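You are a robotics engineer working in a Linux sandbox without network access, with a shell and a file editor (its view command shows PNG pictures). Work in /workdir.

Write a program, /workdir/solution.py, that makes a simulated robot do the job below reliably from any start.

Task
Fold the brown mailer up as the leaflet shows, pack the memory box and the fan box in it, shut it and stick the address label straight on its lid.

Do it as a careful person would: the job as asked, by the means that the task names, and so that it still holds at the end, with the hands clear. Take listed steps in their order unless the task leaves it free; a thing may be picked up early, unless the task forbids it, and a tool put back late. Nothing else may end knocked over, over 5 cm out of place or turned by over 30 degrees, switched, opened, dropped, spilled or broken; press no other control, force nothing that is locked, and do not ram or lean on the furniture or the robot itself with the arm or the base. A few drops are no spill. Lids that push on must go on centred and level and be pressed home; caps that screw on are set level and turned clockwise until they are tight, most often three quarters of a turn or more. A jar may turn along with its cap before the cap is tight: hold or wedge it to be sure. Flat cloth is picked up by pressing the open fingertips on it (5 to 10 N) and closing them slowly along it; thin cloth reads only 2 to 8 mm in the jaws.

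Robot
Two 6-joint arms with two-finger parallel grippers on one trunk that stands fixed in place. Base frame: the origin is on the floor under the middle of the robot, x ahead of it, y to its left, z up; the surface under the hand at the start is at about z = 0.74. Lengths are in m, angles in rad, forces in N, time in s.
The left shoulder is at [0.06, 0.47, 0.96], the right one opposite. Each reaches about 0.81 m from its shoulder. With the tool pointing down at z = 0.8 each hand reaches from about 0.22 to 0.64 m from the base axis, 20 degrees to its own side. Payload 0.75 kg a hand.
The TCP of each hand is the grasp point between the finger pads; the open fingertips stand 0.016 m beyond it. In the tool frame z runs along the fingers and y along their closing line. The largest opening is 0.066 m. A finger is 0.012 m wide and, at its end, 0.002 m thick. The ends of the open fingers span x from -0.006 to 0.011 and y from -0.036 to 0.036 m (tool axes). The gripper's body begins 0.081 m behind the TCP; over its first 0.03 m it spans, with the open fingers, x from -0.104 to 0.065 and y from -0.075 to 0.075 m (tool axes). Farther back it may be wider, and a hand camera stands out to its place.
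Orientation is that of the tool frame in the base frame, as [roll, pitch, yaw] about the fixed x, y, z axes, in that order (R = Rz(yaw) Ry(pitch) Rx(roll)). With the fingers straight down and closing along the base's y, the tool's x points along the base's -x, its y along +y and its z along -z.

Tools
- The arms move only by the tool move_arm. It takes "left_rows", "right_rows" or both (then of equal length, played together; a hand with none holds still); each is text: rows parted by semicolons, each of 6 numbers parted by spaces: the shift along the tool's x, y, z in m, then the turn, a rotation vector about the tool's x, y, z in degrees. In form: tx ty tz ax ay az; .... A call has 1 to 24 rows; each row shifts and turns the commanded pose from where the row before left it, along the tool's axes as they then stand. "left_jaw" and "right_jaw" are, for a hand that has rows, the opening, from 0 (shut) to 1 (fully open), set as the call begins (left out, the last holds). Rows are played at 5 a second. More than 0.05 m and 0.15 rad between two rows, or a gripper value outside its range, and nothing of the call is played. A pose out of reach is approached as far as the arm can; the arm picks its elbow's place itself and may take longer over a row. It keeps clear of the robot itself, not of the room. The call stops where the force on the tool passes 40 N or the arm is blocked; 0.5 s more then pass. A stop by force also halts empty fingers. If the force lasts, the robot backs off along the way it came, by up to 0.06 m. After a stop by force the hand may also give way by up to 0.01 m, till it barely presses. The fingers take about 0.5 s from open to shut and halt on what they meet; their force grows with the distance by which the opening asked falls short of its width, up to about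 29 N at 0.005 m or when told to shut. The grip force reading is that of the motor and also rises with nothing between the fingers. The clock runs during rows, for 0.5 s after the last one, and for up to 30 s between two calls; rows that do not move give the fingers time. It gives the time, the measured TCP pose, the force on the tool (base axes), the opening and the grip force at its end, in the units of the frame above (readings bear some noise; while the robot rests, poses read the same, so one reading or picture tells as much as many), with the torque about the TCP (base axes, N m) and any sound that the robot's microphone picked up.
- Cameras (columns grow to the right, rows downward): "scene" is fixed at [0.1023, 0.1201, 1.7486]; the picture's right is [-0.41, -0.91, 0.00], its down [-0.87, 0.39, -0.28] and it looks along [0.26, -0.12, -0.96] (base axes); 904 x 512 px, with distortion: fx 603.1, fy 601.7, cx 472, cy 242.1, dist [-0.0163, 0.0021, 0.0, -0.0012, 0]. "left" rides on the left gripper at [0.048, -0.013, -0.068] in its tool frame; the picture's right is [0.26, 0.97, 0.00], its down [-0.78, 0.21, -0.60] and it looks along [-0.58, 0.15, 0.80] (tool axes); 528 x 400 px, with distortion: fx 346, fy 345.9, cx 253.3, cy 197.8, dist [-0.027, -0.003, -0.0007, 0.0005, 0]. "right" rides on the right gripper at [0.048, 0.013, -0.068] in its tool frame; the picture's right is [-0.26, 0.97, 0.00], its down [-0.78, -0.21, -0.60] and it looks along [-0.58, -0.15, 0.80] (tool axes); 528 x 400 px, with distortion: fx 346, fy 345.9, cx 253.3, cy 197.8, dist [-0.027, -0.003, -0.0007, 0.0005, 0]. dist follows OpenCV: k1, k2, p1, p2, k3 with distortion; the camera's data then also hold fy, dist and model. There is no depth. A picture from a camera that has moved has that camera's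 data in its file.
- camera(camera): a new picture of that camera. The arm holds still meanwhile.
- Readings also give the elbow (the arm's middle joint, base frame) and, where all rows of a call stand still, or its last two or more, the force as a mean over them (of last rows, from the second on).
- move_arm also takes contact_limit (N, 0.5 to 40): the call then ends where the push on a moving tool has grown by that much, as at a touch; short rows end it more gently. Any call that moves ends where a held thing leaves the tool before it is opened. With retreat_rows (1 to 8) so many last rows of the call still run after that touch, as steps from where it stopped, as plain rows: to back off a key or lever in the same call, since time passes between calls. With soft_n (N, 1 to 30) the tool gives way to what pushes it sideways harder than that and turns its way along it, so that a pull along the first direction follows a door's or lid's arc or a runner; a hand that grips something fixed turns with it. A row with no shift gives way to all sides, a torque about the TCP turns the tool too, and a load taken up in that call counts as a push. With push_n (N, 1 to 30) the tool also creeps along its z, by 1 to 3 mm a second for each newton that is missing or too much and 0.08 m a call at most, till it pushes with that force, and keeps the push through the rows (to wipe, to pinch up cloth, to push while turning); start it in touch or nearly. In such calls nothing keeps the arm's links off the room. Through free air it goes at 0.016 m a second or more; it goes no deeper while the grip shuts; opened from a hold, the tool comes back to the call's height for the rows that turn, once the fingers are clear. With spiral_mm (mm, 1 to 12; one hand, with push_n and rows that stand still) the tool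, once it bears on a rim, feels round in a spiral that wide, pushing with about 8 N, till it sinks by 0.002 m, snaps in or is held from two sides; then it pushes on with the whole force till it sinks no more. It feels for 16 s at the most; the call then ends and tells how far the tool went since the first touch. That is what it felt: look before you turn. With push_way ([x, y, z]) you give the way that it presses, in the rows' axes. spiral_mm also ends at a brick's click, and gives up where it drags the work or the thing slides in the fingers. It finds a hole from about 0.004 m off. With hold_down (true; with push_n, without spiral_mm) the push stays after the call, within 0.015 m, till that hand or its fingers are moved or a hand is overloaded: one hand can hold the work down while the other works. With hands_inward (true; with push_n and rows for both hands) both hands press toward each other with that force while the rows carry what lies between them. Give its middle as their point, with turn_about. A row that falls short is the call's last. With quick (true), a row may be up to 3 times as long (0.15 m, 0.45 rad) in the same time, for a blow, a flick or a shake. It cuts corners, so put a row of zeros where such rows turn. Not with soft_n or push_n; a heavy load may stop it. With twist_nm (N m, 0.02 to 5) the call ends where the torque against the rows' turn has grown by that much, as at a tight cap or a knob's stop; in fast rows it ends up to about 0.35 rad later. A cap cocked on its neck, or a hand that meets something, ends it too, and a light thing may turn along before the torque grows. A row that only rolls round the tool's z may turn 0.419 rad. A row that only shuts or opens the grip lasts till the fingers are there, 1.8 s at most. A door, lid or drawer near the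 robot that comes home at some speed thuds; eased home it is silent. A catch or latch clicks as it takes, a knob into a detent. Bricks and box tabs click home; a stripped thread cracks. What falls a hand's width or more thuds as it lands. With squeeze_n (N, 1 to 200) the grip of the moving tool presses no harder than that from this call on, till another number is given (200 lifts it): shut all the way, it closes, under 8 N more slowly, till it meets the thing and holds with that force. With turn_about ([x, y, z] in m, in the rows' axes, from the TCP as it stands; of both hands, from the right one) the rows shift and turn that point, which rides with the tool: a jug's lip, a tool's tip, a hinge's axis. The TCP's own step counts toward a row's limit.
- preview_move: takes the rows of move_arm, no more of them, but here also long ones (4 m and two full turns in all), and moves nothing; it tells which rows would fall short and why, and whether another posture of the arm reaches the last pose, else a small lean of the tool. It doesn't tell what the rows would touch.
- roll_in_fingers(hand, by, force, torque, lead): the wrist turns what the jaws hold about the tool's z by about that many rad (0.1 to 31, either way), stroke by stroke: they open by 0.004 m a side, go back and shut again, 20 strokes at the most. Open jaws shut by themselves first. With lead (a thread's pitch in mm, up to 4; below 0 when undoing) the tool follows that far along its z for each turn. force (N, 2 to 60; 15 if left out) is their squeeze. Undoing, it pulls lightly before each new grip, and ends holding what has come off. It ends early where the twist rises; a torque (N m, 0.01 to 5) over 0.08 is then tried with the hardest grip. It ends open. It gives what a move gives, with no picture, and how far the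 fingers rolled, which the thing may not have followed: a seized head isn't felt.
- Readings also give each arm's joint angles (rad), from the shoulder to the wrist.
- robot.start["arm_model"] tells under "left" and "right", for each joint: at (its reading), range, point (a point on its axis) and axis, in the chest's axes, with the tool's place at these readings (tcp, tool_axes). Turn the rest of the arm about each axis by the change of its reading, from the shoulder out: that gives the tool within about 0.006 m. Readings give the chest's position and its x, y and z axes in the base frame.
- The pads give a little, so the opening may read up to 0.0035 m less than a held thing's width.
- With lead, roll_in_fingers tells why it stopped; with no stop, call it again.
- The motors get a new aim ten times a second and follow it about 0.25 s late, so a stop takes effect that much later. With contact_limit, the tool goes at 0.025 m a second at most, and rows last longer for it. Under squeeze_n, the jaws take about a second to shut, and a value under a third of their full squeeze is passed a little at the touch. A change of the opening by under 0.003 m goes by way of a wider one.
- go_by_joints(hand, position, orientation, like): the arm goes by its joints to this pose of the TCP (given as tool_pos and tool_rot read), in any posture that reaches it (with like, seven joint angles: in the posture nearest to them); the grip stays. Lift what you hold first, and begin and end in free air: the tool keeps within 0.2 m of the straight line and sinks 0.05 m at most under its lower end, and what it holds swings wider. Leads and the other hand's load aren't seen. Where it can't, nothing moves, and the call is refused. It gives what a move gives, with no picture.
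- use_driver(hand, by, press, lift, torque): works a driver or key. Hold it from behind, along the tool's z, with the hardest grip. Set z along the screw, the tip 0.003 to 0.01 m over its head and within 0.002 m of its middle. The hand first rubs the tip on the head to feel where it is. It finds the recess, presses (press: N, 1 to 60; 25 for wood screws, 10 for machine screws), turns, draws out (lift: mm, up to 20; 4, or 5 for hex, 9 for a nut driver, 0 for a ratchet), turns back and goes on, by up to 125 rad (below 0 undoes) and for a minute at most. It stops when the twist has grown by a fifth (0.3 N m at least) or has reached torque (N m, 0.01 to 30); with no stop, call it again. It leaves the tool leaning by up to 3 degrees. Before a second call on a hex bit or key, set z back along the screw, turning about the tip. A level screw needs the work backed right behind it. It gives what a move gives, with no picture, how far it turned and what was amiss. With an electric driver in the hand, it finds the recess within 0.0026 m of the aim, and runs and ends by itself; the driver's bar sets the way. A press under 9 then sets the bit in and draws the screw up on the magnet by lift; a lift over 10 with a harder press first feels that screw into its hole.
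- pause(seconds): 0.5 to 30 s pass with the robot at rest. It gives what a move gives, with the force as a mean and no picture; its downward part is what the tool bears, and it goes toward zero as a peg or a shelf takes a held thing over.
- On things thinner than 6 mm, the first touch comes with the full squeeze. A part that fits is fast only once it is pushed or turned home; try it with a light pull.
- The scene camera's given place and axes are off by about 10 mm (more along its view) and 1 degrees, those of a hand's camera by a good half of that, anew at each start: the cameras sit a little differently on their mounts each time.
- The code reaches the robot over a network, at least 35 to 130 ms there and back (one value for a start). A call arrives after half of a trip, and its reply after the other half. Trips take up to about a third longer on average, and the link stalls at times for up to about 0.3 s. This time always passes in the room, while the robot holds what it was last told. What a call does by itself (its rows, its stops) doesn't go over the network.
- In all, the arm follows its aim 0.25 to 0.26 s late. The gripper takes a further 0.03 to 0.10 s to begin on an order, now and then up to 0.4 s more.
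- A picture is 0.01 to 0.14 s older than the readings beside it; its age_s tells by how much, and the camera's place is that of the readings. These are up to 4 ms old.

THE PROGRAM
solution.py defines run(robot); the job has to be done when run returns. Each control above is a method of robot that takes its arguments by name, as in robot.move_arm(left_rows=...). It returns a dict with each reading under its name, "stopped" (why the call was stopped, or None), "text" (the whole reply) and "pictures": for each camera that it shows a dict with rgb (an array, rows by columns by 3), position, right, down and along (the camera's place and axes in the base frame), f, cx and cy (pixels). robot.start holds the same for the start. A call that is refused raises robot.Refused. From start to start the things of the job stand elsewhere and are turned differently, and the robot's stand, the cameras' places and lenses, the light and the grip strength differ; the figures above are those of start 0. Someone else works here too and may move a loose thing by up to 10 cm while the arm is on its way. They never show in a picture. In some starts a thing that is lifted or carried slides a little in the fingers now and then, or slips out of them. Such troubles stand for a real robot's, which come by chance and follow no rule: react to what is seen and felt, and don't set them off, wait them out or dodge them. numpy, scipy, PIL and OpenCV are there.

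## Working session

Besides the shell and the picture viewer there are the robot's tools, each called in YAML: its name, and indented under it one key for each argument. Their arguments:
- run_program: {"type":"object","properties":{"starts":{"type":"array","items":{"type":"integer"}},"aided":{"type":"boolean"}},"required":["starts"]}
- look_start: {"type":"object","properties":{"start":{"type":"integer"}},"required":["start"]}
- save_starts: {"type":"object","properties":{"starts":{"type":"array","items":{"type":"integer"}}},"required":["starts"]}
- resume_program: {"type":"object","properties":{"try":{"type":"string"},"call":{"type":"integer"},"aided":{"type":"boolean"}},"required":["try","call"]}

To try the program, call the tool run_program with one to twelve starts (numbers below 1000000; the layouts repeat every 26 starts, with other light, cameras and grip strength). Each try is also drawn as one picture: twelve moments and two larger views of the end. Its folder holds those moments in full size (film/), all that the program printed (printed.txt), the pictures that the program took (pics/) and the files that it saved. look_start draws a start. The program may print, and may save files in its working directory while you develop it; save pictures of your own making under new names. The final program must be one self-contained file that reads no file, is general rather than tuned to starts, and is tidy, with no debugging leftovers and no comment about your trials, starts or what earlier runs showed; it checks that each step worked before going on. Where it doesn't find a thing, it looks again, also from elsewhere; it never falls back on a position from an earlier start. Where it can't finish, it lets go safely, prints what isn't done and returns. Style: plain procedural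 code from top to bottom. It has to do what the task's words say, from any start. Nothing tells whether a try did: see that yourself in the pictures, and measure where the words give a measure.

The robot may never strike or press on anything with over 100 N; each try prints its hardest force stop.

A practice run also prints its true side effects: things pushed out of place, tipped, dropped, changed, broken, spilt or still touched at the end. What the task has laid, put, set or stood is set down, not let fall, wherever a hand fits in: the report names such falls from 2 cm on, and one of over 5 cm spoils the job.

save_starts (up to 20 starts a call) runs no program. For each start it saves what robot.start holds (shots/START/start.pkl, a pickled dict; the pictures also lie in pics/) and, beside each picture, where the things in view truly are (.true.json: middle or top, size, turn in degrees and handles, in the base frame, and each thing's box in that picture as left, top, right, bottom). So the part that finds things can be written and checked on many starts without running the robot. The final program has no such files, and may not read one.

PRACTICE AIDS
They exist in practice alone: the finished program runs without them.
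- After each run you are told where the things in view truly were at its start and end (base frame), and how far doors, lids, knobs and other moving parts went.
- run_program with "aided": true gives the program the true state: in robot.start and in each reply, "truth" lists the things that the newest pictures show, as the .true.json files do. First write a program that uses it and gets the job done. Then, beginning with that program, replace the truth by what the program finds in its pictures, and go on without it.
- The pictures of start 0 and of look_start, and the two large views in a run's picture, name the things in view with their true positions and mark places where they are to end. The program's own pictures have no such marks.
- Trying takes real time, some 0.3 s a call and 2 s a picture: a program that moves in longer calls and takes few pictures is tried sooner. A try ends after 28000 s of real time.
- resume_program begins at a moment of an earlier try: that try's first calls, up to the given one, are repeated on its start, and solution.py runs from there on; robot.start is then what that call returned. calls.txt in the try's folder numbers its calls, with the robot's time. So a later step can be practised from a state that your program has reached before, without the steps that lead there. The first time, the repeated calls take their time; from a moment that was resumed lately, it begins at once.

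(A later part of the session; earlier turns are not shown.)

```bash
cd /workdir/dev && cat part_2travel.py part_3see.py
```

```text
# ---------------------------------------------------------------- keeping clear

def skin(*spans):
    grid = np.stack(np.meshgrid(*[np.linspace(a, b, (b - a) // 17 + 2) for a, b in spans]), -1).reshape(-1, 3)
    return grid[np.any([np.isin(grid[:, i], span) for i, span in enumerate(spans)], axis=0)]


FINGER = np.array([(a * (5.2 + 0.34 * d), b * (2.3 + 0.26 * d), -d)
                   for d in np.linspace(0, 77, 8) for a in (-1, 0, 1) for b in (0, 1)])
HOUSING = np.vstack([skin((-18, 12), (-75, 75), (-127, -98)), skin((25, 62), (-31, 31), (-117, -83)),
                     skin((-119, -30), (-25, 25), (-157, -112)), skin((-33, 27), (-40, 40), (-240, -127))])
TUBE = solid(oblong(-22, 22, -25, 25), *range(-300, 1, 20))
PLATFORM_EDGE, PLATFORM_TOP = 175, 93


def arm_points(hand, q, gap):
    T = true_pose(hand, q)
    finger = FINGER + (0, gap / 2, 0)
    wrist = apply(T, (0, 0, -HAND - TIP[2, 3]))
    fore = about_z(SIDE[hand] * q[0]) @ about_y(q[1] + q[2])
    return np.vstack([apply(T, np.vstack([finger, finger * (1, -1, 1), HOUSING, arm[hand]['load']])), wrist + TUBE @ fore.T])


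def hull(points):
    return np.unique(ConvexHull(points).equations.round(5), axis=0)


def outside(points, planes):
    """How far points lie outside a convex body."""
    return (planes[:, :3] @ points.T + planes[:, 3:]).max(0)


BODIES = {name: hull(slab) for name, slab in SLABS.items()}

# Until the leaflet is found, the hands keep out of all the room where it can stand; left of the table they stay high.
obstacles = {'leaflet': hull(np.r_[solid(oblong(460, 900, -420, 200), 0), solid(oblong(595, 900, -420, 200), 270)]),
             'beyond': hull(solid(oblong(380, 900, 600, 900), 0, 120))}


def off_own_arm(hand, q, points):
    """How far a hand stays from its arm's base and upper link."""
    points = points[:-len(TUBE)] - SHOULDER[hand]
    link = (about_z(SIDE[hand] * q[0]) @ about_y(q[1]))[:, 2]
    return min(np.linalg.norm(points - np.outer(np.clip(points @ link, 0, 300), link), axis=1).min() - 60,
               np.linalg.norm(np.maximum(points, (-np.inf, -np.inf, 0)), axis=1).min() - 95)


def clearances(hand, joints, gap=66):
    """The room that is left between an arm at these joint angles and each thing around it."""
    shapes = [arm_points(hand, q, gap) for q in joints]
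    points = np.vstack(shapes)
    other = cKDTree(arm_points(OTHER[hand], arm[OTHER[hand]]['q'], 66))
    room = {'table': points[:, 2].min(),
            'platform': np.hypot(np.maximum(points[:, 0] - PLATFORM_EDGE, 0),
                                 np.maximum(points[:, 2] - PLATFORM_TOP, 0)).min() - 12,
            'own arm': min(off_own_arm(hand, q, shape) for q, shape in zip(joints, shapes)),
            'other arm': other.query(points[::3], distance_upper_bound=70)[0].min() - 35}
    points = points[points[:, 2] < max(300, room['table'] + 1)]
    for name, planes in obstacles.items():
        room[name] = outside(points, planes).min()
    for name, planes in BODIES.items():
        room[name] = outside(points, planes @ inv(placed(name))).min() + 1.5
    return room


def ease(hand, poses, gap=66, touched=()):
    """The least of all margins, in degrees or mm, with which a hand goes through these poses."""
    joints = follow(hand, poses, posture(hand, *poses))
    if slack(joints) < 0:
        return slack(joints) - 100
    rooms = clearances(hand, joints, gap)
    return min(slack(joints), 3 * rooms.pop('table') + 25, *(rooms[name] for name in rooms if name not in touched))


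def span(first, last):
    return np.abs((last - first) * [4, 4, 3, 2, 2, 1]).max()


def squared(waypoints):
    """The same way, but the wrist bends through straight while the other joints stand still."""
    way = [waypoints[0]]
    for a, b in zip(waypoints, waypoints[1:]):
        if a[4] * b[4] < 0:
            straight = a + (b - a) * a[4] / (a[4] - b[4])
            way += [straight + np.eye(6)[4] * 0.2 * np.sign(q[4]) for q in (a, b)]
        if span(a, b) > 1e-3 or len(way) == 1:
            way.append(b)
    return way


def clear_way(hand, waypoints, margin):
    waypoints = squared(waypoints)
    joints = np.vstack([np.linspace(a, b, int(span(a, b) / 0.1) + 2) for a, b in zip(waypoints, waypoints[1:])])
    return allowed(joints) and all(room >= margin[name] for part in (joints[::4], joints)
                                   for name, room in clearances(hand, part).items())


def ways_out(hand, q):
    """Chains of joint angles that lead from a pose back along the fingers, then up and toward the shoulder."""
    chains = []
    for back in (0, 70):
        P = true_pose(hand, q) @ shift(0, 0, -back)
        for height, draw in [(0, 0)] + [(h, d) for h in (70, 130, 200, 280, 340) for d in (0, 0.2, 0.4)]:
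            if draw or height == 0 or height > P[2, 3]:
                over = make(draw * (SHOULDER[hand] - P[:3, 3]) * (1, 1, 0) + max(0, height - P[2, 3]) * UP) @ P
                chain = np.clip(follow(hand, [P, over], q), LOW + 0.05, HIGH - 0.05)
                if chain[:, 2].min() > min(q[2] - 0.03, 1):
                    chains.append([q, *chain])
    return chains


def find_way(hand, start, goal, wanted=18):
    margin = {name: min(wanted, room - 3) for name, room in clearances(hand, [start, goal]).items()}
    chains = ways_out(hand, start), ways_out(hand, goal)
    is_clear = lru_cache(maxsize=None)(lambda end, i: clear_way(hand, chains[end][i], margin))
    ways = sorted(((a + b[::-1], i, j) for i, a in enumerate(chains[0]) for j, b in enumerate(chains[1])),
                  key=lambda way: sum(map(span, way[0], way[0][1:])))
    open_ways = []
    for way, i, j in ways:
        if is_clear(0, i) and is_clear(1, j):
            open_ways.append(way)
            if (len(open_ways) < 60 or len(open_ways) % 7 == 0) and clear_way(hand, way[2:4], margin):
                return way
    for way in open_ways[::5]:
        for lean in (-0.3, -0.7):
            high = [np.r_[q[0], lean, 1.7, q[3:]] for q in way[2:4]]
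            if clear_way(hand, [way[2], *high, way[3]], margin):
                return way[:3] + high + way[3:]
    if wanted > 6:
        return find_way(hand, start, goal, 6)
    raise Failed('the %s hand finds no free way' % hand)


def travel(hand, T, jaw=None, ahead=()):
    """Brings a hand through free air to a pose, over or around what stands in the way."""
    if not arm[hand]['exact']:
        reset(hand, arm[hand]['q'])
    goal = posture(hand, T, *ahead)
    for _ in range(3):
        way = squared(find_way(hand, arm[hand]['q'], goal))
        for _, (first, *rest) in groupby(way, lambda q: q[4] > 0):
            if first is not way[0]:
                reset(hand, first)
            play({hand: np.array(rest or [first])}, None if jaw is None else {hand: jaw}, {hand: 0 * UP})
        if span(arm[hand]['q'], goal) < 0.1:
            return
    raise Failed('the %s wrist does not turn over' % hand)


PARKED = {L: tool((320, 500, 230), 180), R: tool((310, -360, 200), 200)}


def park(hand):
    if span(arm[hand]['q'], posture(hand, PARKED[hand])) > 0.2:
        travel(hand, PARKED[hand])


def back_off(hand):
    """Lets go, and draws the fingers back as far as the arm allows."""
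    arm[hand]['load'] = np.zeros((0, 3))
    for _ in range(2):
        with suppress(Failed):
            arm[hand]['q'] = np.clip(arm[hand]['q'], LOW + 0.02, HIGH - 0.02)
            move(hand, aim(hand), aim(hand), jaw=width(hand) + 18, press=0 * UP, squeeze_n=200)
            ways = [above(behind(aim(hand), back), up) for back, up in ((70, 10), (40, 30), (10, 50))]
            move(hand, max(ways, key=lambda T: min(ease(hand, [T], 66, PANELS), 3)), step=12)
            return


# ---------------------------------------------------------------- seeing

def project(view, T, points):
    p = apply(T, points)
    return p[:, :2] / np.maximum(p[:, 2:], 8) @ view['lens'][:2, :2] + view['lens'][:2, 2]


def fill(image, pixels, value):
    cv2.fillConvexPoly(image, cv2.convexHull(np.int32(np.rint(16 * pixels))), value, shift=4)


def camera(view, errors=None):
    return true_pose(view['hand'], view['q'], errors) @ mount(view['hand'], errors)


def develop(hand, picture):
    """A picture as warmth (red over blue) and whiteness, both as logarithms, and where no arm hides it."""
    lens = np.array([[picture['f'], 0, picture['cx']], [0, picture['fy'], picture['cy']], [0, 0, 1]])
    rgb = cv2.undistort(np.float32(picture['rgb']), lens, np.array(picture['dist'], float))
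    red, _, blue = cv2.split(np.log(cv2.GaussianBlur(rgb, (0, 0), 0.7) + 2))
    view = {'hand': hand, 'lens': lens, 'colour': np.dstack([red - blue, np.minimum(red, blue)]),
            'q': backward(hand, stated_pose(picture) @ inv(arm[hand]['mount']), read_joints(hand))}
    view['brown'] = view['colour'] @ np.float32([1, 0.15])
    seen = np.ones(red.shape, np.uint8)
    for sign in (1, -1):
        fill(seen, project(view, inv(mount(hand)), (FINGER + (0, width(hand) / 2, 0)) * (1, sign, 1)), 0)
    other = apply(inv(camera(view)), arm_points(OTHER[hand], read_joints(OTHER[hand]), width(OTHER[hand])))
    for pixel, depth in zip(project(view, np.eye(4), other), other[:, 2]):
        if depth > 30:
            cv2.circle(seen, (int(pixel[0]), int(pixel[1])), int(12 * lens[0, 0] / depth), 0, -1)
    margin = 21 if 'brown' in mailer else 41
    view['seen'] = np.float32(cv2.erode(seen, np.ones((margin, margin), np.uint8)))
    return view


TABLE_HALF = (255, 480)

# How things look from above: the height of their top, the likeness that counts as finding them,
# and patches with their warmth and whiteness over those of the table.
LOOKS = {
    'blank': (3, 0, [(outline, 0.5, 0) for *_, outline in PANELS.values()]),
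    'table': (0, 0.35, [(oblong(-255, 255, -480, 480), -0.3, 0.4)]),
    'leaflet': (0, 0.3, [(oblong(-210, 210, 0, 70), 0, 0.4)]),
    'memory box': (17, 0.45, [(oblong(-70, 70, -10, 23), -1.4, -1.2), (oblong(-70, 70, -23, -10), 0, 0.3),
                              (oblong(-62, 26, 1, 12), -0.7, -0.4)]),
    'fan box': (22, 0.47, [(oblong(-47.5, -35, -26, 26), 1.8, -1.5), (oblong(-35, 47.5, -26, 26), 0.1, 0.6)]),
    'feeder': (75, 0.55, [(oblong(-38, 38, -57, 57), 0, 0.7), (oblong(-26, 26, -46, -24), 0, 0.3)]),
    'label': (0, 0.4, [(oblong(-38, 38, -57, 57), -0.5, 0.7), (oblong(-26, 26, -46, -24), -0.5, 0.3)])}


def contrast(colour, seen):
    def blur(image):
        return cv2.GaussianBlur(image, (0, 0), 2.5)

    seen = np.dstack([seen, seen])
    return np.tanh((colour - blur(colour * seen) / (blur(seen) + 1e-4)) * np.float32([4, 6])) * seen


def match(views, name, near, reach, turns, cell):
    """Slides and turns a thing's look over the views, laid flat around a pose. Gives the likeness and the pose."""
    height, _, patches = LOOKS[name]
    r = int(max(np.hypot(*corner) for outline, *_ in patches for corner in outline) / cell) + 6
    n = r + np.int32(np.broadcast_to(reach, 2) / cell)
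    drawing = np.zeros((10 * r + 5, 10 * r + 5, 2), np.float32)
    for outline, *colour in patches:
        fill(drawing, 5 * (np.array(outline) / cell + r) + 2, colour)
    drawing = cv2.resize(drawing, (2 * r + 1,) * 2, interpolation=cv2.INTER_AREA)
    drawing = contrast(drawing, np.ones_like(drawing[..., 0]))
    flat, count = 0, 0
    for view in views:
        warp = view['lens'] @ (inv(camera(view)) @ near @ shift(*-n * cell, height))[:3, [0, 1, 3]]
        colour, seen = (cv2.warpPerspective(view[key], warp * (cell, cell, 1), 2 * n + 1,
                                            flags=cv2.WARP_INVERSE_MAP + cv2.INTER_LINEAR) for key in ('colour', 'seen'))
        seen = np.float32(seen > 0.99)
        flat, count = flat + contrast(colour, seen), count + seen
    flat /= np.maximum(count, 1)[..., None]
    found = []
    for angle in turns:
        turned = cv2.warpAffine(drawing, cv2.getRotationMatrix2D((r, r), -float(angle), 1), (2 * r + 1,) * 2)
        _, score, _, place = cv2.minMaxLoc(cv2.matchTemplate(flat, turned, cv2.TM_CCORR))
        found.append((score / np.linalg.norm(turned) / np.linalg.norm(drawing), *(np.array(place) + r - n) * cell, angle))
    score, *place = max(found)
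    return score, near @ spot(*place)


def search(views, name, near, reach, swing=180):
    score, rough = match(views, name, near, reach, np.arange(-swing, swing + 1, 6), 3)
    return score, match(views, name, rough, 9, np.arange(-6, 6.1, 0.5), 1)[1]


def rim(outline):
    """Points along a panel's edges, with the way that leads out of it."""
    points = []
    for a, b in zip(solid(outline, 0), np.roll(solid(outline, 0), -1, 0)):
        points += [(a + t * unit(b - a), np.cross(unit(b - a), UP)) for t in np.arange(2, np.linalg.norm(b - a) - 1, 4)]
    return np.array([(p, out) for p, out in points if abs(p[0]) < 233 or not 18 < abs(p[1]) < 41]).transpose(1, 0, 2)


RIMS = {name: rim(outline) for name, (*_, outline) in PANELS.items()}
BLANK = np.vstack([points[::3] for points, _ in RIMS.values()])


def silhouette(view, T, angles):
    mask = np.zeros_like(view['seen'])
    for name in PANELS:
        fill(mask, project(view, T @ panel(angles, name), SLABS[name]), 1)
    return mask


def sample(image, pixels, order=1):
    return map_coordinates(image, [pixels[..., 1], pixels[..., 0]], order=order)


def edges(view, T, angles, reach):
    """Pairs points on the outline of the mailer, at T in the camera's frame, with the strongest edge of card nearby."""
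    mask, pairs = silhouette(view, T, angles), []
    steps = np.arange(-reach - 1.5, reach + 1.6, 0.25)
    view['sought'] = 0
    for name, (points, out) in RIMS.items():
        P = T @ panel(angles, name)
        across = (project(view, P, points + np.cross(UP, out)) - project(view, P, points)) @ [[0, -1], [1, 0]]
        across /= np.linalg.norm(across, axis=1)[:, None] + 1e-9
        across, points = np.r_[across, -across], np.r_[points, points]
        upper = ((project(view, P, points + UP) - project(view, P, points)) * across).sum(1) > 0
        points = points + 3 * UP * upper[:, None]
        pixels = project(view, P, points)[:, None]
        free = ((sample(mask, pixels + across[:, None] * [[2.5], [5]], 0).max(1) == 0)
                & (sample(view['seen'], pixels + across[:, None] * steps[[0, -1], None], 0).min(1) > 0))
        points, across = points[free], across[free]
        lines = pixels[free] + across[:, None] * steps[:, None]
        warmth = np.minimum(sample(view['brown'], lines), mailer.get('brown', np.inf))
        drop = warmth[:, :-12] - warmth[:, 12:] + warmth[:, 3:-9] - warmth[:, 9:-3]
        good = drop.max(1) > 0.2
        pairs.append((name, points[good], across[good], lines[good, 6 + drop[good].argmax(1)]))
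        view['sought'] += len(points)
    return pairs


def misfit(view, T, angles, pairs):
    return np.concatenate([((project(view, T @ panel(angles, name), points) - found) * across).sum(1)
                           for name, points, across, found in pairs])


# ---------------------------------------------------------------- choosing where to look from

dice = np.random.default_rng(0)


def gaze(hand, eye, ray, roll):
    """The hand's pose with its camera at eye and the ray in the part of the picture that the fingers leave free."""
    C = tool(eye, roll, np.degrees(np.arccos(-unit(ray)[2])), heading(ray))
    return C @ turn((1, 0, 0), -8) @ turn((0, 1, 0), 3 * SIDE[hand]) @ inv(mount(hand))


def in_sight(hand, T, points):
    p = apply(inv(T @ mount(hand)), points)
    x, y = (p[:, :2] / np.maximum(p[:, 2:], 1)).T
    return np.mean((np.abs(x) < 0.7) & (np.abs(y) < 0.54) & ((y < -0.22 - 0.25 * SIDE[hand] * x) | (np.abs(x) < 0.27)))


def viewpoints(hand, points, distances, tilt, count):
    """Poses in free air, with their joint angles, from which most of the points can be seen."""
    target, found = (points.min(0) + points.max(0)) / 2, []
    lean, toward = tilt * dice.random(30000) ** 0.6, dice.uniform(0, 360, 30000)
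    eyes = target + np.c_[sin(lean) * cos(toward), sin(lean) * sin(toward), cos(lean)] * dice.uniform(*distances, (30000, 1))
    for eye in eyes[np.linalg.norm(eyes - SHOULDER[hand], axis=1) < 660][:3000]:
        T = gaze(hand, eye, target - eye, dice.uniform(0, 360))
        q = joints_for(hand, T, np.array([0, 0, 1.4, 0, 1.4, 0]))
        if slack(q[None]) > 10 and q[4] > 0.3 and q[2] < 2.55 and abs(q[5]) < 2.7 and T[2, 3] > 120:
            found.append((in_sight(hand, T, points) + 0.2 * dice.random(), T, q))
            if len(found) == 4 * count:
                break
    found.sort(key=lambda entry: -entry[0])
    return list(islice(((T, q) for _, T, q in found if min(clearances(hand, [q]).values()) > 30), count))


def picture(hand):
    wait(0.5)
    return develop(hand, now['robot'].camera(camera=hand)['pictures'][hand])


def view_from(hand, T):
    with suppress(Failed):
        travel(hand, T, 66)
    return picture(hand)


def view_of(hand, points, distances, tilt):
    for lean in (0, 15, 30, 45):
        options = viewpoints(hand, points, np.add(distances, (0, 2 * lean)), tilt + lean, 10)
        if options:
            return view_from(hand, min(options, key=lambda option: span(option[1], arm[hand]['q']))[0])
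    raise Failed('the %s hand finds no place to look from' % hand)


# ---------------------------------------------------------------- following the mailer

def shrunk(view):
    """A view at a third of its size, with how much each pixel speaks for card. Brown beyond the table counts little."""
    card = np.clip((view['brown'] - mailer['brown'] + 0.16) / 0.07, -1, 1) * view['seen']
    card, seen = (cv2.blur(image, (3, 3))[::3, ::3].copy() for image in (card, view['seen']))
    lens, C = view['lens'] / [[3], [3], [1]], inv(things['table']) @ camera(view)
    rays = np.dstack([*np.indices(card.shape)[::-1], np.ones_like(card)]) @ (C[:3, :3] @ np.linalg.inv(lens)).T
    hits = C[:2, 3] + C[2, 3] * rays[..., :2] / np.maximum(-rays[..., 2:], 0.01)
    card[(card > 0) & np.any(np.abs(hits) > TABLE_HALF, axis=2)] *= 0.15
    return {'card': card, 'seen': seen, 'lens': lens, 'inverse': inv(camera(view))}


def swaying():
    """The creases that give at a touch."""
    return ('lid',) if creases['left outer'] > 80 else ('back', 'front')


def state_of(x):
    return mailer['pose'] @ spot(*x[:3]), {name: creases[name] + change for name, change in zip(PANELS, x[3:])}


def changes(loose):
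    return np.eye(3 + len(PANELS))[[0, 1, 2] + [3 + list(PANELS).index(name) for name in loose]] * np.r_[
        1, 1, 0.5, np.full(len(PANELS), 1.5)]


def rough_fits(views, loose, far):
    """Changes of the mailer's place and loose creases with which it covers much card in the views."""
    views, moves = [shrunk(view) for view in views], changes(dict.fromkeys([*loose, *swaying()]))
    reluctance = np.array([0.3 if name in loose else 4 for name in PANELS])

    @lru_cache(maxsize=None)
    def overlap(*x):
        M, angles = state_of(x)
        return sum(np.vdot(silhouette(view, view['inverse'] @ M, angles), view['card'])
                   for view in views) - reluctance @ np.abs(x[3:])

    def best(options):
        return max(options, key=lambda x: overlap(*x))

    def scan(x):
        for name, change in zip(loose, moves[3:]):
            options = [x + change * k for k in range(-96, 97, 6)]
            x = best([x] + [option for option in options if -30 < state_of(option)[1][name] < 125])
        return x

    def climb(x):
        for step in (24, 12, 6, 3):
            for _ in range(8):
                last = x
                for change in step * moves:
                    x = best([x, x + change, x - change])
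                if x is last:
                    break
        return x

    still = np.zeros(3 + len(PANELS))
    others = [climb(np.r_[dice.uniform(-90, 90, 2), yaw, still[3:]]) for yaw in (*range(-180, 180, 30), -10, 10) if far]
    others.sort(key=lambda x: abs(x[2]) - overlap(*x))
    return [still, scan(still), *[climb(scan(x)) for x in (climb(scan(still)), climb(still), *others[:3])]]


def fine_fit(views, loose, first):
    """Fits the mailer's outline to the edges nearby; gives the share of it that agrees, the pose and the angles."""
    spread = np.r_[300, 300, 300, [8 if name in loose else 2 if name in (*swaying(), 'back') else 0.4 for name in PANELS]]
    x, inverses = first, [inv(camera(view)) for view in views]

    def misses(x):
        M, angles = state_of(x)
        return np.concatenate([misfit(view, C @ M, angles, found) for view, C, found in zip(views, inverses, pairs)])

    def residuals(x):
        miss = misses(x)
        return np.r_[miss / (1 + (6 * miss / reach) ** 2) ** 0.25, (x - first) / spread]

    for reach in (9, 7, 5, 3, 2):
        M, angles = state_of(x)
        pairs = [edges(view, C @ M, angles, reach) for view, C in zip(views, inverses)]
        x = least_squares(residuals, x, max_nfev=5).x
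    return np.sum(np.abs(misses(x)) < 1.5) / (30 + sum(view['sought'] for view in views)), x


def track(views, loose, far=False):
    fits = [fine_fit(views, loose, np.array(x)) for x in dict.fromkeys(map(tuple, rough_fits(views, loose, far)))]
    agreement, x = max(fits, key=lambda fit: fit[0] - 0.001 * abs(fit[1][2]))
    return agreement, *state_of(x)


def telling_views(loose):
    """Two poses, well apart, from which changes of the mailer's place and loose creases alter its outline most."""
    points = np.vstack([apply(placed(name), SLABS[name]) for name in PANELS])
    distance = 150 + 0.45 * np.linalg.norm(np.ptp(points, axis=0))
    options, gains, rays = viewpoints(L, points, (distance - 80, distance + 20), 45, 30), [], []
    if len(options) < 2:
        raise Failed('there is no place to look at the mailer from')
    for T, _ in options:
        masks = [silhouette(mailer['frame'], inv(T @ mount(L)) @ M, angles) * mailer['frame']['seen']
                 for M, angles in map(state_of, [np.zeros(3 + len(PANELS)), *(6 * changes(loose)), *(-40 * changes(loose)[3:])])]
        gains.append(np.array([np.abs(mask - masks[0]).sum() for mask in masks[1:]]))
        rays.append((T @ mount(L))[:3, 2])

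    def worth(pair):
        i, j = pair
        way = span(arm[L]['q'], options[i][1]) + span(options[i][1], options[j][1])
        return np.log(gains[i] + gains[j] + 8).sum() + 3 * min(np.linalg.norm(rays[i] - rays[j]), 0.7) - 0.12 * way

    return [options[i][0] for i in max(permutations(range(len(options)), 2), key=worth)]


def look(*loose):
    """Brings the mailer's pose and creases up to date; the loose ones may be anywhere."""
    views = []
    for enough in (0.72, 0.62, 0.52, 0.42):
        views = views[-2:] + [view_from(L, T) for T in telling_views(loose)]
        agreement, pose, angles = track(views, loose, len(views) > 2)
        if agreement > enough:
            mailer['pose'] = pose
            creases.update({name: angles[name] for name in (*loose, *swaying(), 'back')})
            return
        loose = list(dict.fromkeys([*loose, *swaying()]))
    raise Failed('the mailer is not seen')


@contextmanager
def attempt(*loose):
    """One try at something. If it goes wrong the hands back off. A look then tells what became of the named panels."""
    now['tries'] -= 1
    if now['tries'] < 0:
        raise Failed('it did not work in several tries')
    try:
        yield
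    except Failed as trouble:
        print('Trying again:', trouble)
        back_off(L)
        if 'holding' not in now:
            back_off(R)
    if loose:
        look(*[name for name in loose if name != 'floor'])
```

```bash
cd /workdir/dev && cat part_6erect.py
```

```text
# ---------------------------------------------------------------- holding and moving the mailer

ON_FLAP, ON_LEFT_WALL, ON_RIGHT_WALL, BY_RIGHT_WALL = (203, -5, 6), (-80, -5, 74), (81, -8, 74), (89, -10, 75)
RIGHT_OUT, TIPPING, PACKING = spot(385, 270, 68), spot(400, 280, 105), spot(375, 235, -97)


def lies_at(place):
    return apart(mailer['pose'], place) < 18 and askew(mailer['pose'], place) < 8


def slope(name):
    return np.degrees(np.arccos(np.clip(panel(creases, name)[2, 2], -1, 1)))


def let_up():
    if now.pop('holding', False):
        move(R, above(aim(R), 25), step=8, press=0 * UP)


def stand_back():
    let_up()
    park(R)


def hold_down(point):
    """The right hand presses on the flat flap or lays its fingers across a finished wall."""
    p = apply(mailer['pose'], point)
    way = heading(p - SHOULDER[R] if point == ON_FLAP else -point[0] * mailer['pose'][:, 0])
    T = tool(p, way + 180, 45 if point == ON_FLAP else 69, way)
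    if now.get('holding') != point or apart(where(R), T) > (20 if point == ON_FLAP else 7):
        let_up()
        if clearances(R, [posture(R, T)])['other arm'] < 20 and width(L) > 10:
            park(L)
        travel(R, above(T, 30), {ON_FLAP: 66, ON_LEFT_WALL: 50}.get(point, 60))
        now['holding'] = point
        settle(R, above(T, 9), 2)
        move(R, above(aim(R), -9), step=5)
    if not arm[R]['press'].any():
        bear(R, 18)
        tell('held', [R])


def carry(*places):
    hold = inv(mailer['pose']) @ aim(L)
    try:
        move(L, *[T @ hold for T in through([mailer['pose'], *places], 12, 4)])
    finally:
        mailer['pose'] = level(aim(L) @ inv(hold))


def drag(place):
    T, way = mailer['pose'] @ tool((0, 40, 3), -90), (place - mailer['pose'])[:3, 3]
    travel(L, above(T, 20), 66)
    move(L, T, step=6)
    bear(L, 14)
    move(L, T, press=7 * unit(way) - 14 * UP)
    move(L, make(way) @ T, step=8)
    bear(L, 0)
    move(L, above(aim(L), 40))
    mailer['pose'] = place


def carry_by_front(hand_up, *places):
    stand_back()
    hold = mailer['pose'] @ crease('front', 86) @ bite(-35, -95, 90, hand_up)
    travel(L, behind(hold, 55), 56)
    move(L, hold, step=15)
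    grip(L, 0)
    carry(*places)
    grip(L, 20)
    move(L, behind(aim(L), 60))


def take_left_wall():
    stand_back()
    hold = mailer['pose'] @ tool((-90, -8, 45), 90, 10, 90)
    travel(L, behind(hold, 45), 30)
    move(L, hold, step=12)
    if grip(L, 0) < 4:
        raise Failed('the side wall is not in the hand')


def leave_left_wall():
    grip(L, 26)
    move(L, behind(aim(L), 50))


def turn_right_side_out():
    while not lies_at(RIGHT_OUT):
        with attempt('floor'):
            take_left_wall()
            yaw = heading(mailer['pose'][:, 0]) % 360
            places = [mailer['pose'], *[spot(440, 350, via) for via in (210, 150) if via < yaw], RIGHT_OUT]
            carry(*[above(T, 4) for T in places], RIGHT_OUT)
            leave_left_wall()


def turn_for_packing():
    while not lies_at(PACKING):
        with attempt('floor'):
            yaw = heading(mailer['pose'][:, 0]) % 360
            if yaw < 215:
                carry_by_front(-1, *[spot(390, 340, via) for via in (110, 215) if via > yaw], PACKING)
            else:
                take_left_wall()
                carry(PACKING)
                leave_left_wall()


# ---------------------------------------------------------------- the front and back walls

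# For the flaps that are raised from flat: a point of the free edge, its distance from the crease, the hand's roll.
FLAPS = {'front': ((-35, -124.5, 0), 68, 180), 'left inner': ((-234, 0, 0), 67, -90)}


def pinch(name, gap, tilt, angle=0):
    edge, length, roll = FLAPS[name]
    out = np.array([cos(PANELS[name][2]), sin(PANELS[name][2]), 0])
    return (make(gap * out) @ turn(np.cross(out, UP), angle, edge - length * out + 1.5 * UP)
            @ turn(np.cross(out, UP), tilt, edge) @ tool(edge - 33 * out, roll))


def start_flap(name):
    """Raises a flat flap: one finger bears on it by the crease while the other clamps its free edge."""
    M = mailer['pose']
    inward = -M[:3, :3] @ (cos(PANELS[name][2]), sin(PANELS[name][2]), 0)
    beside, set_on = M @ pinch(name, 5, -6), M @ pinch(name, -2, -2.2)
    travel(L, above(beside, 30), 66)
    move(L, above(beside, 6), step=10)
    move(L, above(beside, -0.7), step=3)
    settle(L, above(M @ pinch(name, -2, -6), -0.3), 1.2, (1, 1, 0))
    tell('slid' + tips(L), [L])
    move(L, set_on, angle=2, press=2 * inward - 3 * UP)
    move(L, set_on, set_on, press=5 * inward - 22 * UP)
    tell('pressed' + tips(L), [L])
    grip(L, 50, squeeze_n=9)
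    tell('pinched' + tips(L), [L])
    move(L, *[M @ pinch(name, -2, -2.2, a) for a in np.linspace(3, 55, 9)], press=-10 * UP)
    tell('raised', [L])
    wait(3)
    move(L, aim(L), aim(L), jaw=66, squeeze_n=200, press=0 * UP)
    move(L, behind(aim(L), 35))
    creases[name] = 24


def catching(name, first, twist):
    """The poses and gaps with which closing jaws draw a half-raised flap up into line with the hand."""
    _, _, roll = FLAPS[name]
    edge, length, tilt = ((-35, -124.5, 0), 68, 25) if name == 'front' else ((-234, -15, 0), 69, 35)
    way = PANELS[name][2]
    out, depth, poses, gaps = np.array([cos(way), sin(way), 0]), 19 / cos(tilt), [], []
    for angle in np.linspace(first, 90 - tilt, 8):
        lip = apply(turn(np.cross(out, UP), angle, edge - length * out + 1.5 * UP), edge)
        gaps.append((depth * cos(tilt + angle) + 3) / sin(tilt + angle))
        poses.append(tool(lip, roll, tilt, way + 180) @ shift(0, sin(way - roll) * gaps[-1] / 2, depth)
                     @ turn((0, 1, 0), twist))
    return poses, gaps


def catch(name, twist=-28, ahead=()):
    poses, gaps = catching(name, max(slope(name), 20), twist)
    poses = [mailer['pose'] @ T for T in poses]
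    travel(L, above(behind(poses[0], 35), 10), gaps[0] + 18, ahead)
    move(L, behind(poses[0], 30), poses[0], step=10)
    move(L, *poses, jaw=0)
    tell('caught', [L])


def flat_place(x):
    """A place for the flat blank at which the left hand has just room at the table's end."""
    return spot(x, min(things['table'][1, 3] + 218, 355), -90)


def left_out():
    y = min(things['table'][1, 3] + 186, 290)
    return spot(412, y, heading((412, y, 0) - SHOULDER[L]) - 90)


def front_course(place, twist):
    """The poses of the hand that catches the front wall at a place, sets it upright and carries the blank by it."""
    first, *_, caught = catching('front', 20, twist)[0]
    upright = crease('front', 25) @ caught
    stops = [place @ T for T in (above(behind(first, 35), 10), first, caught, upright)]
    return stops[:1] + through([*stops, flat_place(410) @ upright], 60, 7) + [flat_place(410) @ crease('front', 58) @ upright]


def front_twist(place):
    """The margin with which the front wall can be caught, and the twist that keeps the wrist off straight meanwhile."""
    return max((min(ease(L, front_course(place, twist), 45, [*PANELS, *BOXES, 'other arm']), 12) - 0.25 * abs(twist), twist)
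               for twist in (0, 8, -8, 15, -15))


def starting_place():
    """Where the left hand can best get at the front flap, with the least dragging."""
    def worth(place):
        poses = [place @ pinch('front', 0, 0, angle) for angle in (0, 28, 55)]
        room = outside(apply(place, BLANK), obstacles['leaflet']).min() - 12 * (place is not M)
        margin = min(ease(L, poses, 66, [*PANELS, *BOXES, 'other arm']), room)
        return min(margin, front_twist(place)[0] if margin > 0 else -50) - 0.04 * apart(place, M) - 2 * (place is not M)

    M = mailer['pose']
    others = [spot(x, flat_place(x)[1, 3] + y, heading(M[:, 0])) for x in range(390, 480, 20) for y in range(-60, 61, 30)]
    return max([M, *others], key=worth)


def blank_route(first, last):
    """Straight, shifting first or turning first, whichever keeps the blank off the leaflet."""
    def room(route):
        points = np.vstack([apply(T, BLANK) for T in through([first, *route], 20, 6)])
        return round(min(outside(points, obstacles['leaflet']).min(), 25))

    return max([last], [make(last[:3, 3], first[:3, :3]), last], [make(first[:3, 3], last[:3, :3]), last], key=room)


def make_room():
    """Lays a box aside if the blank would push it, or if the folded tray would bar the way to it."""
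    first = starting_place()
    legs = [([mailer['pose'], first], {}),
            ([first, *blank_route(first, flat_place(410)), flat_place(380)], {'front': 90}),
            ([flat_place(380), left_out()], {'front': 90, 'back': 90})]
    swept = cKDTree(np.vstack([apply(T @ panel({**FLAT, **angles}, name), RIMS[name][0][::3])
                               for stops, angles in legs for T in through(stops, 15, 4) for name in PANELS]))

    def suits(name, pose, margin):
        return (swept.query(apply(pose, SHAPES[name]))[0].min() > margin
                and (any(grasps(R, name, pose)) or any(grasps(L, name, pose, HOLDS[:2], SLANTS[:1]))))

    for name in sorted(BOXES, key=lambda name: things[name][1, 3]):
        while not suits(name, things[name], 15):
            hands = (L, R) if things[name][1, 3] > 40 else (R, L)
            with attempt():
                if not any(shift_box(hand, name, lambda place: suits(name, place, 22)) for hand in hands):
                    break
    park(R)


def crease_front():
    def swing(first, last, count):
        move(L, *[mailer['pose'] @ crease('front', angle) @ hold for angle in np.linspace(first, last, count)])

    _, twist = front_twist(mailer['pose'])
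    catch('front', twist, front_course(mailer['pose'], twist))
    hold = inv(mailer['pose'] @ crease('front', 65)) @ aim(L)
    swing(70, 90, 5)
    carry(*blank_route(mailer['pose'], flat_place(410)))
    swing(95, 151, 12)
    tell('crease', [L])
    wait(9)
    swing(143, 87, 11)
    grip(L, 20)
    move(L, behind(aim(L), 45))
    creases.update({'front': 86, 'left front ear': -7, 'right front ear': -7})


def fold_front():
    while creases['front'] < 72:
        with attempt('front'):
            if creases['front'] > 12:
                crease_front()
            elif (place := starting_place()) is mailer['pose']:
                start_flap('front')
            else:
                drag(place)


def start_back():
    """Tips the floor up by the left flap, so that the table folds the back wall."""
    stand_back()
    catch('left inner')
    place = flat_place(380)
    carry(place)
    hold = inv(place) @ aim(L)
    path = [above(place @ crease('back', -angle) @ hold, 3) for angle in np.linspace(0, 76, 14)]
    move(L, *path)
    tell('pitched', [L])
    wait(6)
    move(L, *path[::-1], place @ hold)
    creases.update({'back': 40, 'left inner': 30})
    hold_down(ON_FLAP)
    grip(L, 24)
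    move(L, behind(aim(L), 50))


def crease_back():
    """The shut fingers push the lid over by its wing, then bear on the back wall itself."""
    def by_wing(angle):
        steep = max(104.5, angle)
        edge = apply(panel({**creases, 'back': angle}, 'left wing'), (-116, 216.5, 0))
        return mailer['pose'] @ tool(edge + (0, 2.3 - 20 * cos(steep), -20 * sin(steep)), 0, 18, 0)

    def on(u, v, angle):
        return mailer['pose'] @ tool(apply(crease('back', angle), (u, v, 0)) + (0, 2.3, 0), 0, 18, 0)

    hold_down(ON_FLAP)
    first = make(12 * mailer['pose'][:3, 1]) @ by_wing(creases['back'])
    travel(L, above(first, 40), 0)
    move(L, first, *[by_wing(angle) for angle in np.linspace(creases['back'], 142, 20)])
    move(L, on(-70, 175, 142), on(-50, 117, 143), step=12)
    move(L, on(-50, 117, 147), step=2, press=-3 * UP)
    tell('back', [L, R])
    wait(10)
    move(L, on(-50, 117, 140), step=3, press=0 * UP)
    move(L, on(-70, 175, 140), by_wing(140), step=20)
    move(L, *[by_wing(angle) for angle in np.linspace(135, 72, 10)])
    creases.update({'back': 88, 'left back ear': -18, 'right back ear': -18})
    move(L, behind(aim(L), 50))


def fold_back():
    while creases['back'] < 72:
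        with attempt('back', 'left inner'):
            if creases['back'] > 18:
                crease_back()
            elif slope('left inner') > 14:
                start_back()
            else:
                start_flap('left inner')


# ---------------------------------------------------------------- the ears and the side walls

# For each ear: the point that is pushed, and the hand's tilt, heading and roll at each of
# the SWING angles, such that only the fingertips touch the card.
SWING = (-28, 18, 62, 105, 146)
PUSHES = {
    'left front ear': ((-133, -74), (36, 39, 41, 43, 48), (72, 58, 40, 20, 0), (235, 222, 207, 192, 176)),
    'left back ear': ((-133, 74), (43, 45, 43, 42, 41), (-56, -35, -10, 8, 24), (150, 160, 172, 187, 200)),
    'right front ear': ((133, -74), (22, 36, 40, 40, 48), (125, 162, 165, 165, 178), (60, 60, 60, 60, 70)),
    'right back ear': ((133, 74), (50, 50, 50, 48, 41), (225, 210, 180, 150, 123), (160, 138, 102, 82, 80))}


def push_round(name):
    """Pushes an ear so far past square that it springs back to square."""
    def at(angle):
        tip = apply(panel({**creases, 'front': 90, 'back': 90, name: angle}, name), (*point, -4))
        tilt, toward, roll = (np.interp(angle, SWING, values) for values in turns)
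        return mailer['pose'] @ tool(tip, roll, tilt, toward)

    point, *turns = PUSHES[name]
    path = [at(angle) for angle in np.linspace(creases[name] - 14, 149, 20)]
    travel(L, behind(path[0], 60), 0, path)
    move(L, *path, step=15)
    tell(name, [L])
    wait(8)
    move(L, *[at(angle) for angle in np.linspace(149, 68, 8)])
    move(L, behind(aim(L), 70))
    creases[name] = 87


def fold_left_ears():
    for name, place in (('left back ear', flat_place(380)), ('left front ear', left_out())):
        while creases[name] < 72:
            with attempt(name):
                if lies_at(place):
                    hold_down(ON_FLAP)
                    push_round(name)
                else:
                    carry_by_front(1, place)


def nudge_walls():
    """Sets the front and back walls upright, so that their ears lie low enough for the side to roll over them."""
    by_wing = [tool((-128, v, 138), 0, 28, 25) @ shift(0, 33, 0) for v in (108, 57)]
    for wall, gap, first, last in (('back', 66, *by_wing), ('front', 0, *[tool((-60, v, 52), 180) for v in (-98, -61)])):
        first, last = mailer['pose'] @ first, mailer['pose'] @ last
        travel(L, above(first, 42), gap)
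        move(L, first, last, last, step=9)
        move(L, through([first, last], 14, 9)[1], above(first, 42))
        creases[wall] = 88


def side_angles(side, outer, top, inner):
    return {**creases, side + ' outer': outer, side + ' top': top, side + ' inner': inner}


def swing_left_side(hold, *stages):
    move(L, *[mailer['pose'] @ T for T in folding('left inner', hold, *[side_angles(L, *stage) for stage in stages])])


def raise_left_side():
    catch('left inner')
    hold = inv(mailer['pose'] @ panel(side_angles(L, 0, 0, 55), 'left inner')) @ aim(L)
    swing_left_side(hold, (0, 0, 55), (45, 5, 50), (93, 5, 30))
    tell('swung', [L])
    wait(7)
    swing_left_side(hold, (93, 5, 30), (58, 5, 33))
    grip(L, 24)
    move(L, behind(aim(L), 40))
    tell('left', [L])
    creases.update(side_angles(L, 50, 2, 28))


def curl_left_side():
    """The pads cover the inner wall's crease, which is broken already, so that the fresh one below it has to give."""
    hold = bite(-161, -38, 0, -1) @ turn((0, 1, 0), -17)
    T = placed('left inner') @ hold
    travel(L, placed('left inner') @ shift(-92, 0, 0) @ hold, 36)
    move(L, T, step=15)
    move(L, mailer['pose'] @ panel(side_angles(L, 74, 2, 8), 'left inner') @ hold, step=6, jaw=0)
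    grip(L, 0)
    tell('deep', [L])
    swing_left_side(hold, (74, 10, 0), (71, 62, 0))
    tell('curled', [L])
    wait(4)
    swing_left_side(hold, (71, 62, 0), (53, 40, 0))
    grip(L, 36)
    move(L, behind(aim(L), 85))
    tell('left', [L])
    creases.update(side_angles(L, 50, 30, 15))


def roll_side(side):
    """Pushes the inner wall over, then down close to its fold; forks the double wall and draws the tabs down."""
    def fork(u, z):
        return mailer['pose'] @ tool((s * u, 0, z), 90, 12, 90)

    def against(*angles):
        steep, depth = max(104.5, sum(angles)), 53 if side == L else 36
        u, _, z = apply(panel(side_angles(side, *angles), side + ' inner'), (s * 234, 0, 0))
        return fork(s * u - depth * cos(steep) + 21.3, z - depth * sin(steep))

    s, (outer, top, inner) = SIDE[side], [creases[side + part] for part in (' outer', ' top', ' inner')]
    travel(L, behind(against(outer - 9, top, inner), 65), 38)
    move(L, *[against(angle, top, inner) for angle in np.linspace(outer - 9, 90, 10)], step=12)
    move(L, against(90, 18, inner + 5), step=2, press=-2.5 * s * mailer['pose'][:3, 0])
    tell('upright', [L])
    move(L, *[against(90, angle, inner + 15) for angle in np.linspace(20, 85, 9)], press=0 * UP)
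    tell('top', [L])
    move(L, fork(77, 54), fork(77, 21), step=4)
    tell('forked', [L])
    now['clicks'] = 0
    move(L, fork(90, 23), step=3, jaw=0)
    for u, squeeze in ((91, 15), (92, 20), (92, 24)):
        grip(L, 0, squeeze_n=200)
        tell('pinched', [L])
        grip(L, 0, squeeze_n=squeeze)
        move(L, fork(u, 13), step=2, press=-14 * UP)
        tell('drawn', [L])
        if now['clicks'] >= 2:
            break
        move(L, aim(L), fork(90, 24), step=4, jaw=15, press=0 * UP)
    move(L, aim(L), aim(L), jaw=45, squeeze_n=200, press=0 * UP)
    move(L, behind(aim(L), 85))
    creases.update(side_angles(side, 90, 90, 90) if now['clicks'] else side_angles(side, 50, 35, 65))


def locked(side):
    """A side wall whose tabs have not caught springs open again."""
    return creases[side + ' outer'] > 80 and creases[side + ' top'] + creases[side + ' inner'] > 150


def square_up(side):
    creases.update({**side_angles(side, 90, 93, 87), side + ' front ear': 90, side + ' back ear': 90, 'front': 86})


def fold_left_side():
    while not locked(L):
        with attempt('left outer', 'left inner'):
            if not lies_at(left_out()):
                carry_by_front(1, left_out())
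                continue
            hold_down(ON_FLAP)
            if creases['left top'] > 20:
                roll_side(L)
            elif creases['left outer'] > 30:
                curl_left_side()
            elif slope('left inner') > 14:
                nudge_walls()
                raise_left_side()
            else:
                start_flap('left inner')
    square_up(L)


def fold_right_ears():
    for name in ('right back ear', 'right front ear'):
        while creases[name] < 72:
            turn_right_side_out()
            with attempt(name):
                hold_down(ON_LEFT_WALL)
                push_round(name)


def tip_over():
    """Stands the tray on its open side, so that the table folds that side's outer wall."""
    take_left_wall()
    carry(TIPPING)
    hold = inv(TIPPING) @ aim(L)
    path = [above(TIPPING @ crease('right outer', -angle) @ hold, 2 + angle / 8) for angle in np.linspace(0, 93, 17)]
    move(L, *path)
    tell('tipped', [L])
    wait(7)
    move(L, *path[::-1], TIPPING @ hold)
    carry(RIGHT_OUT)
    leave_left_wall()
    creases['right outer'] = 42


def fold_right_side():
    while not locked(R):
        turn_right_side_out()
        with attempt('right outer', 'right inner', 'right wing'):
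            if creases['right outer'] > 26:
                hold_down(ON_LEFT_WALL)
                roll_side(R)
            else:
                tip_over()
    square_up(R)
```

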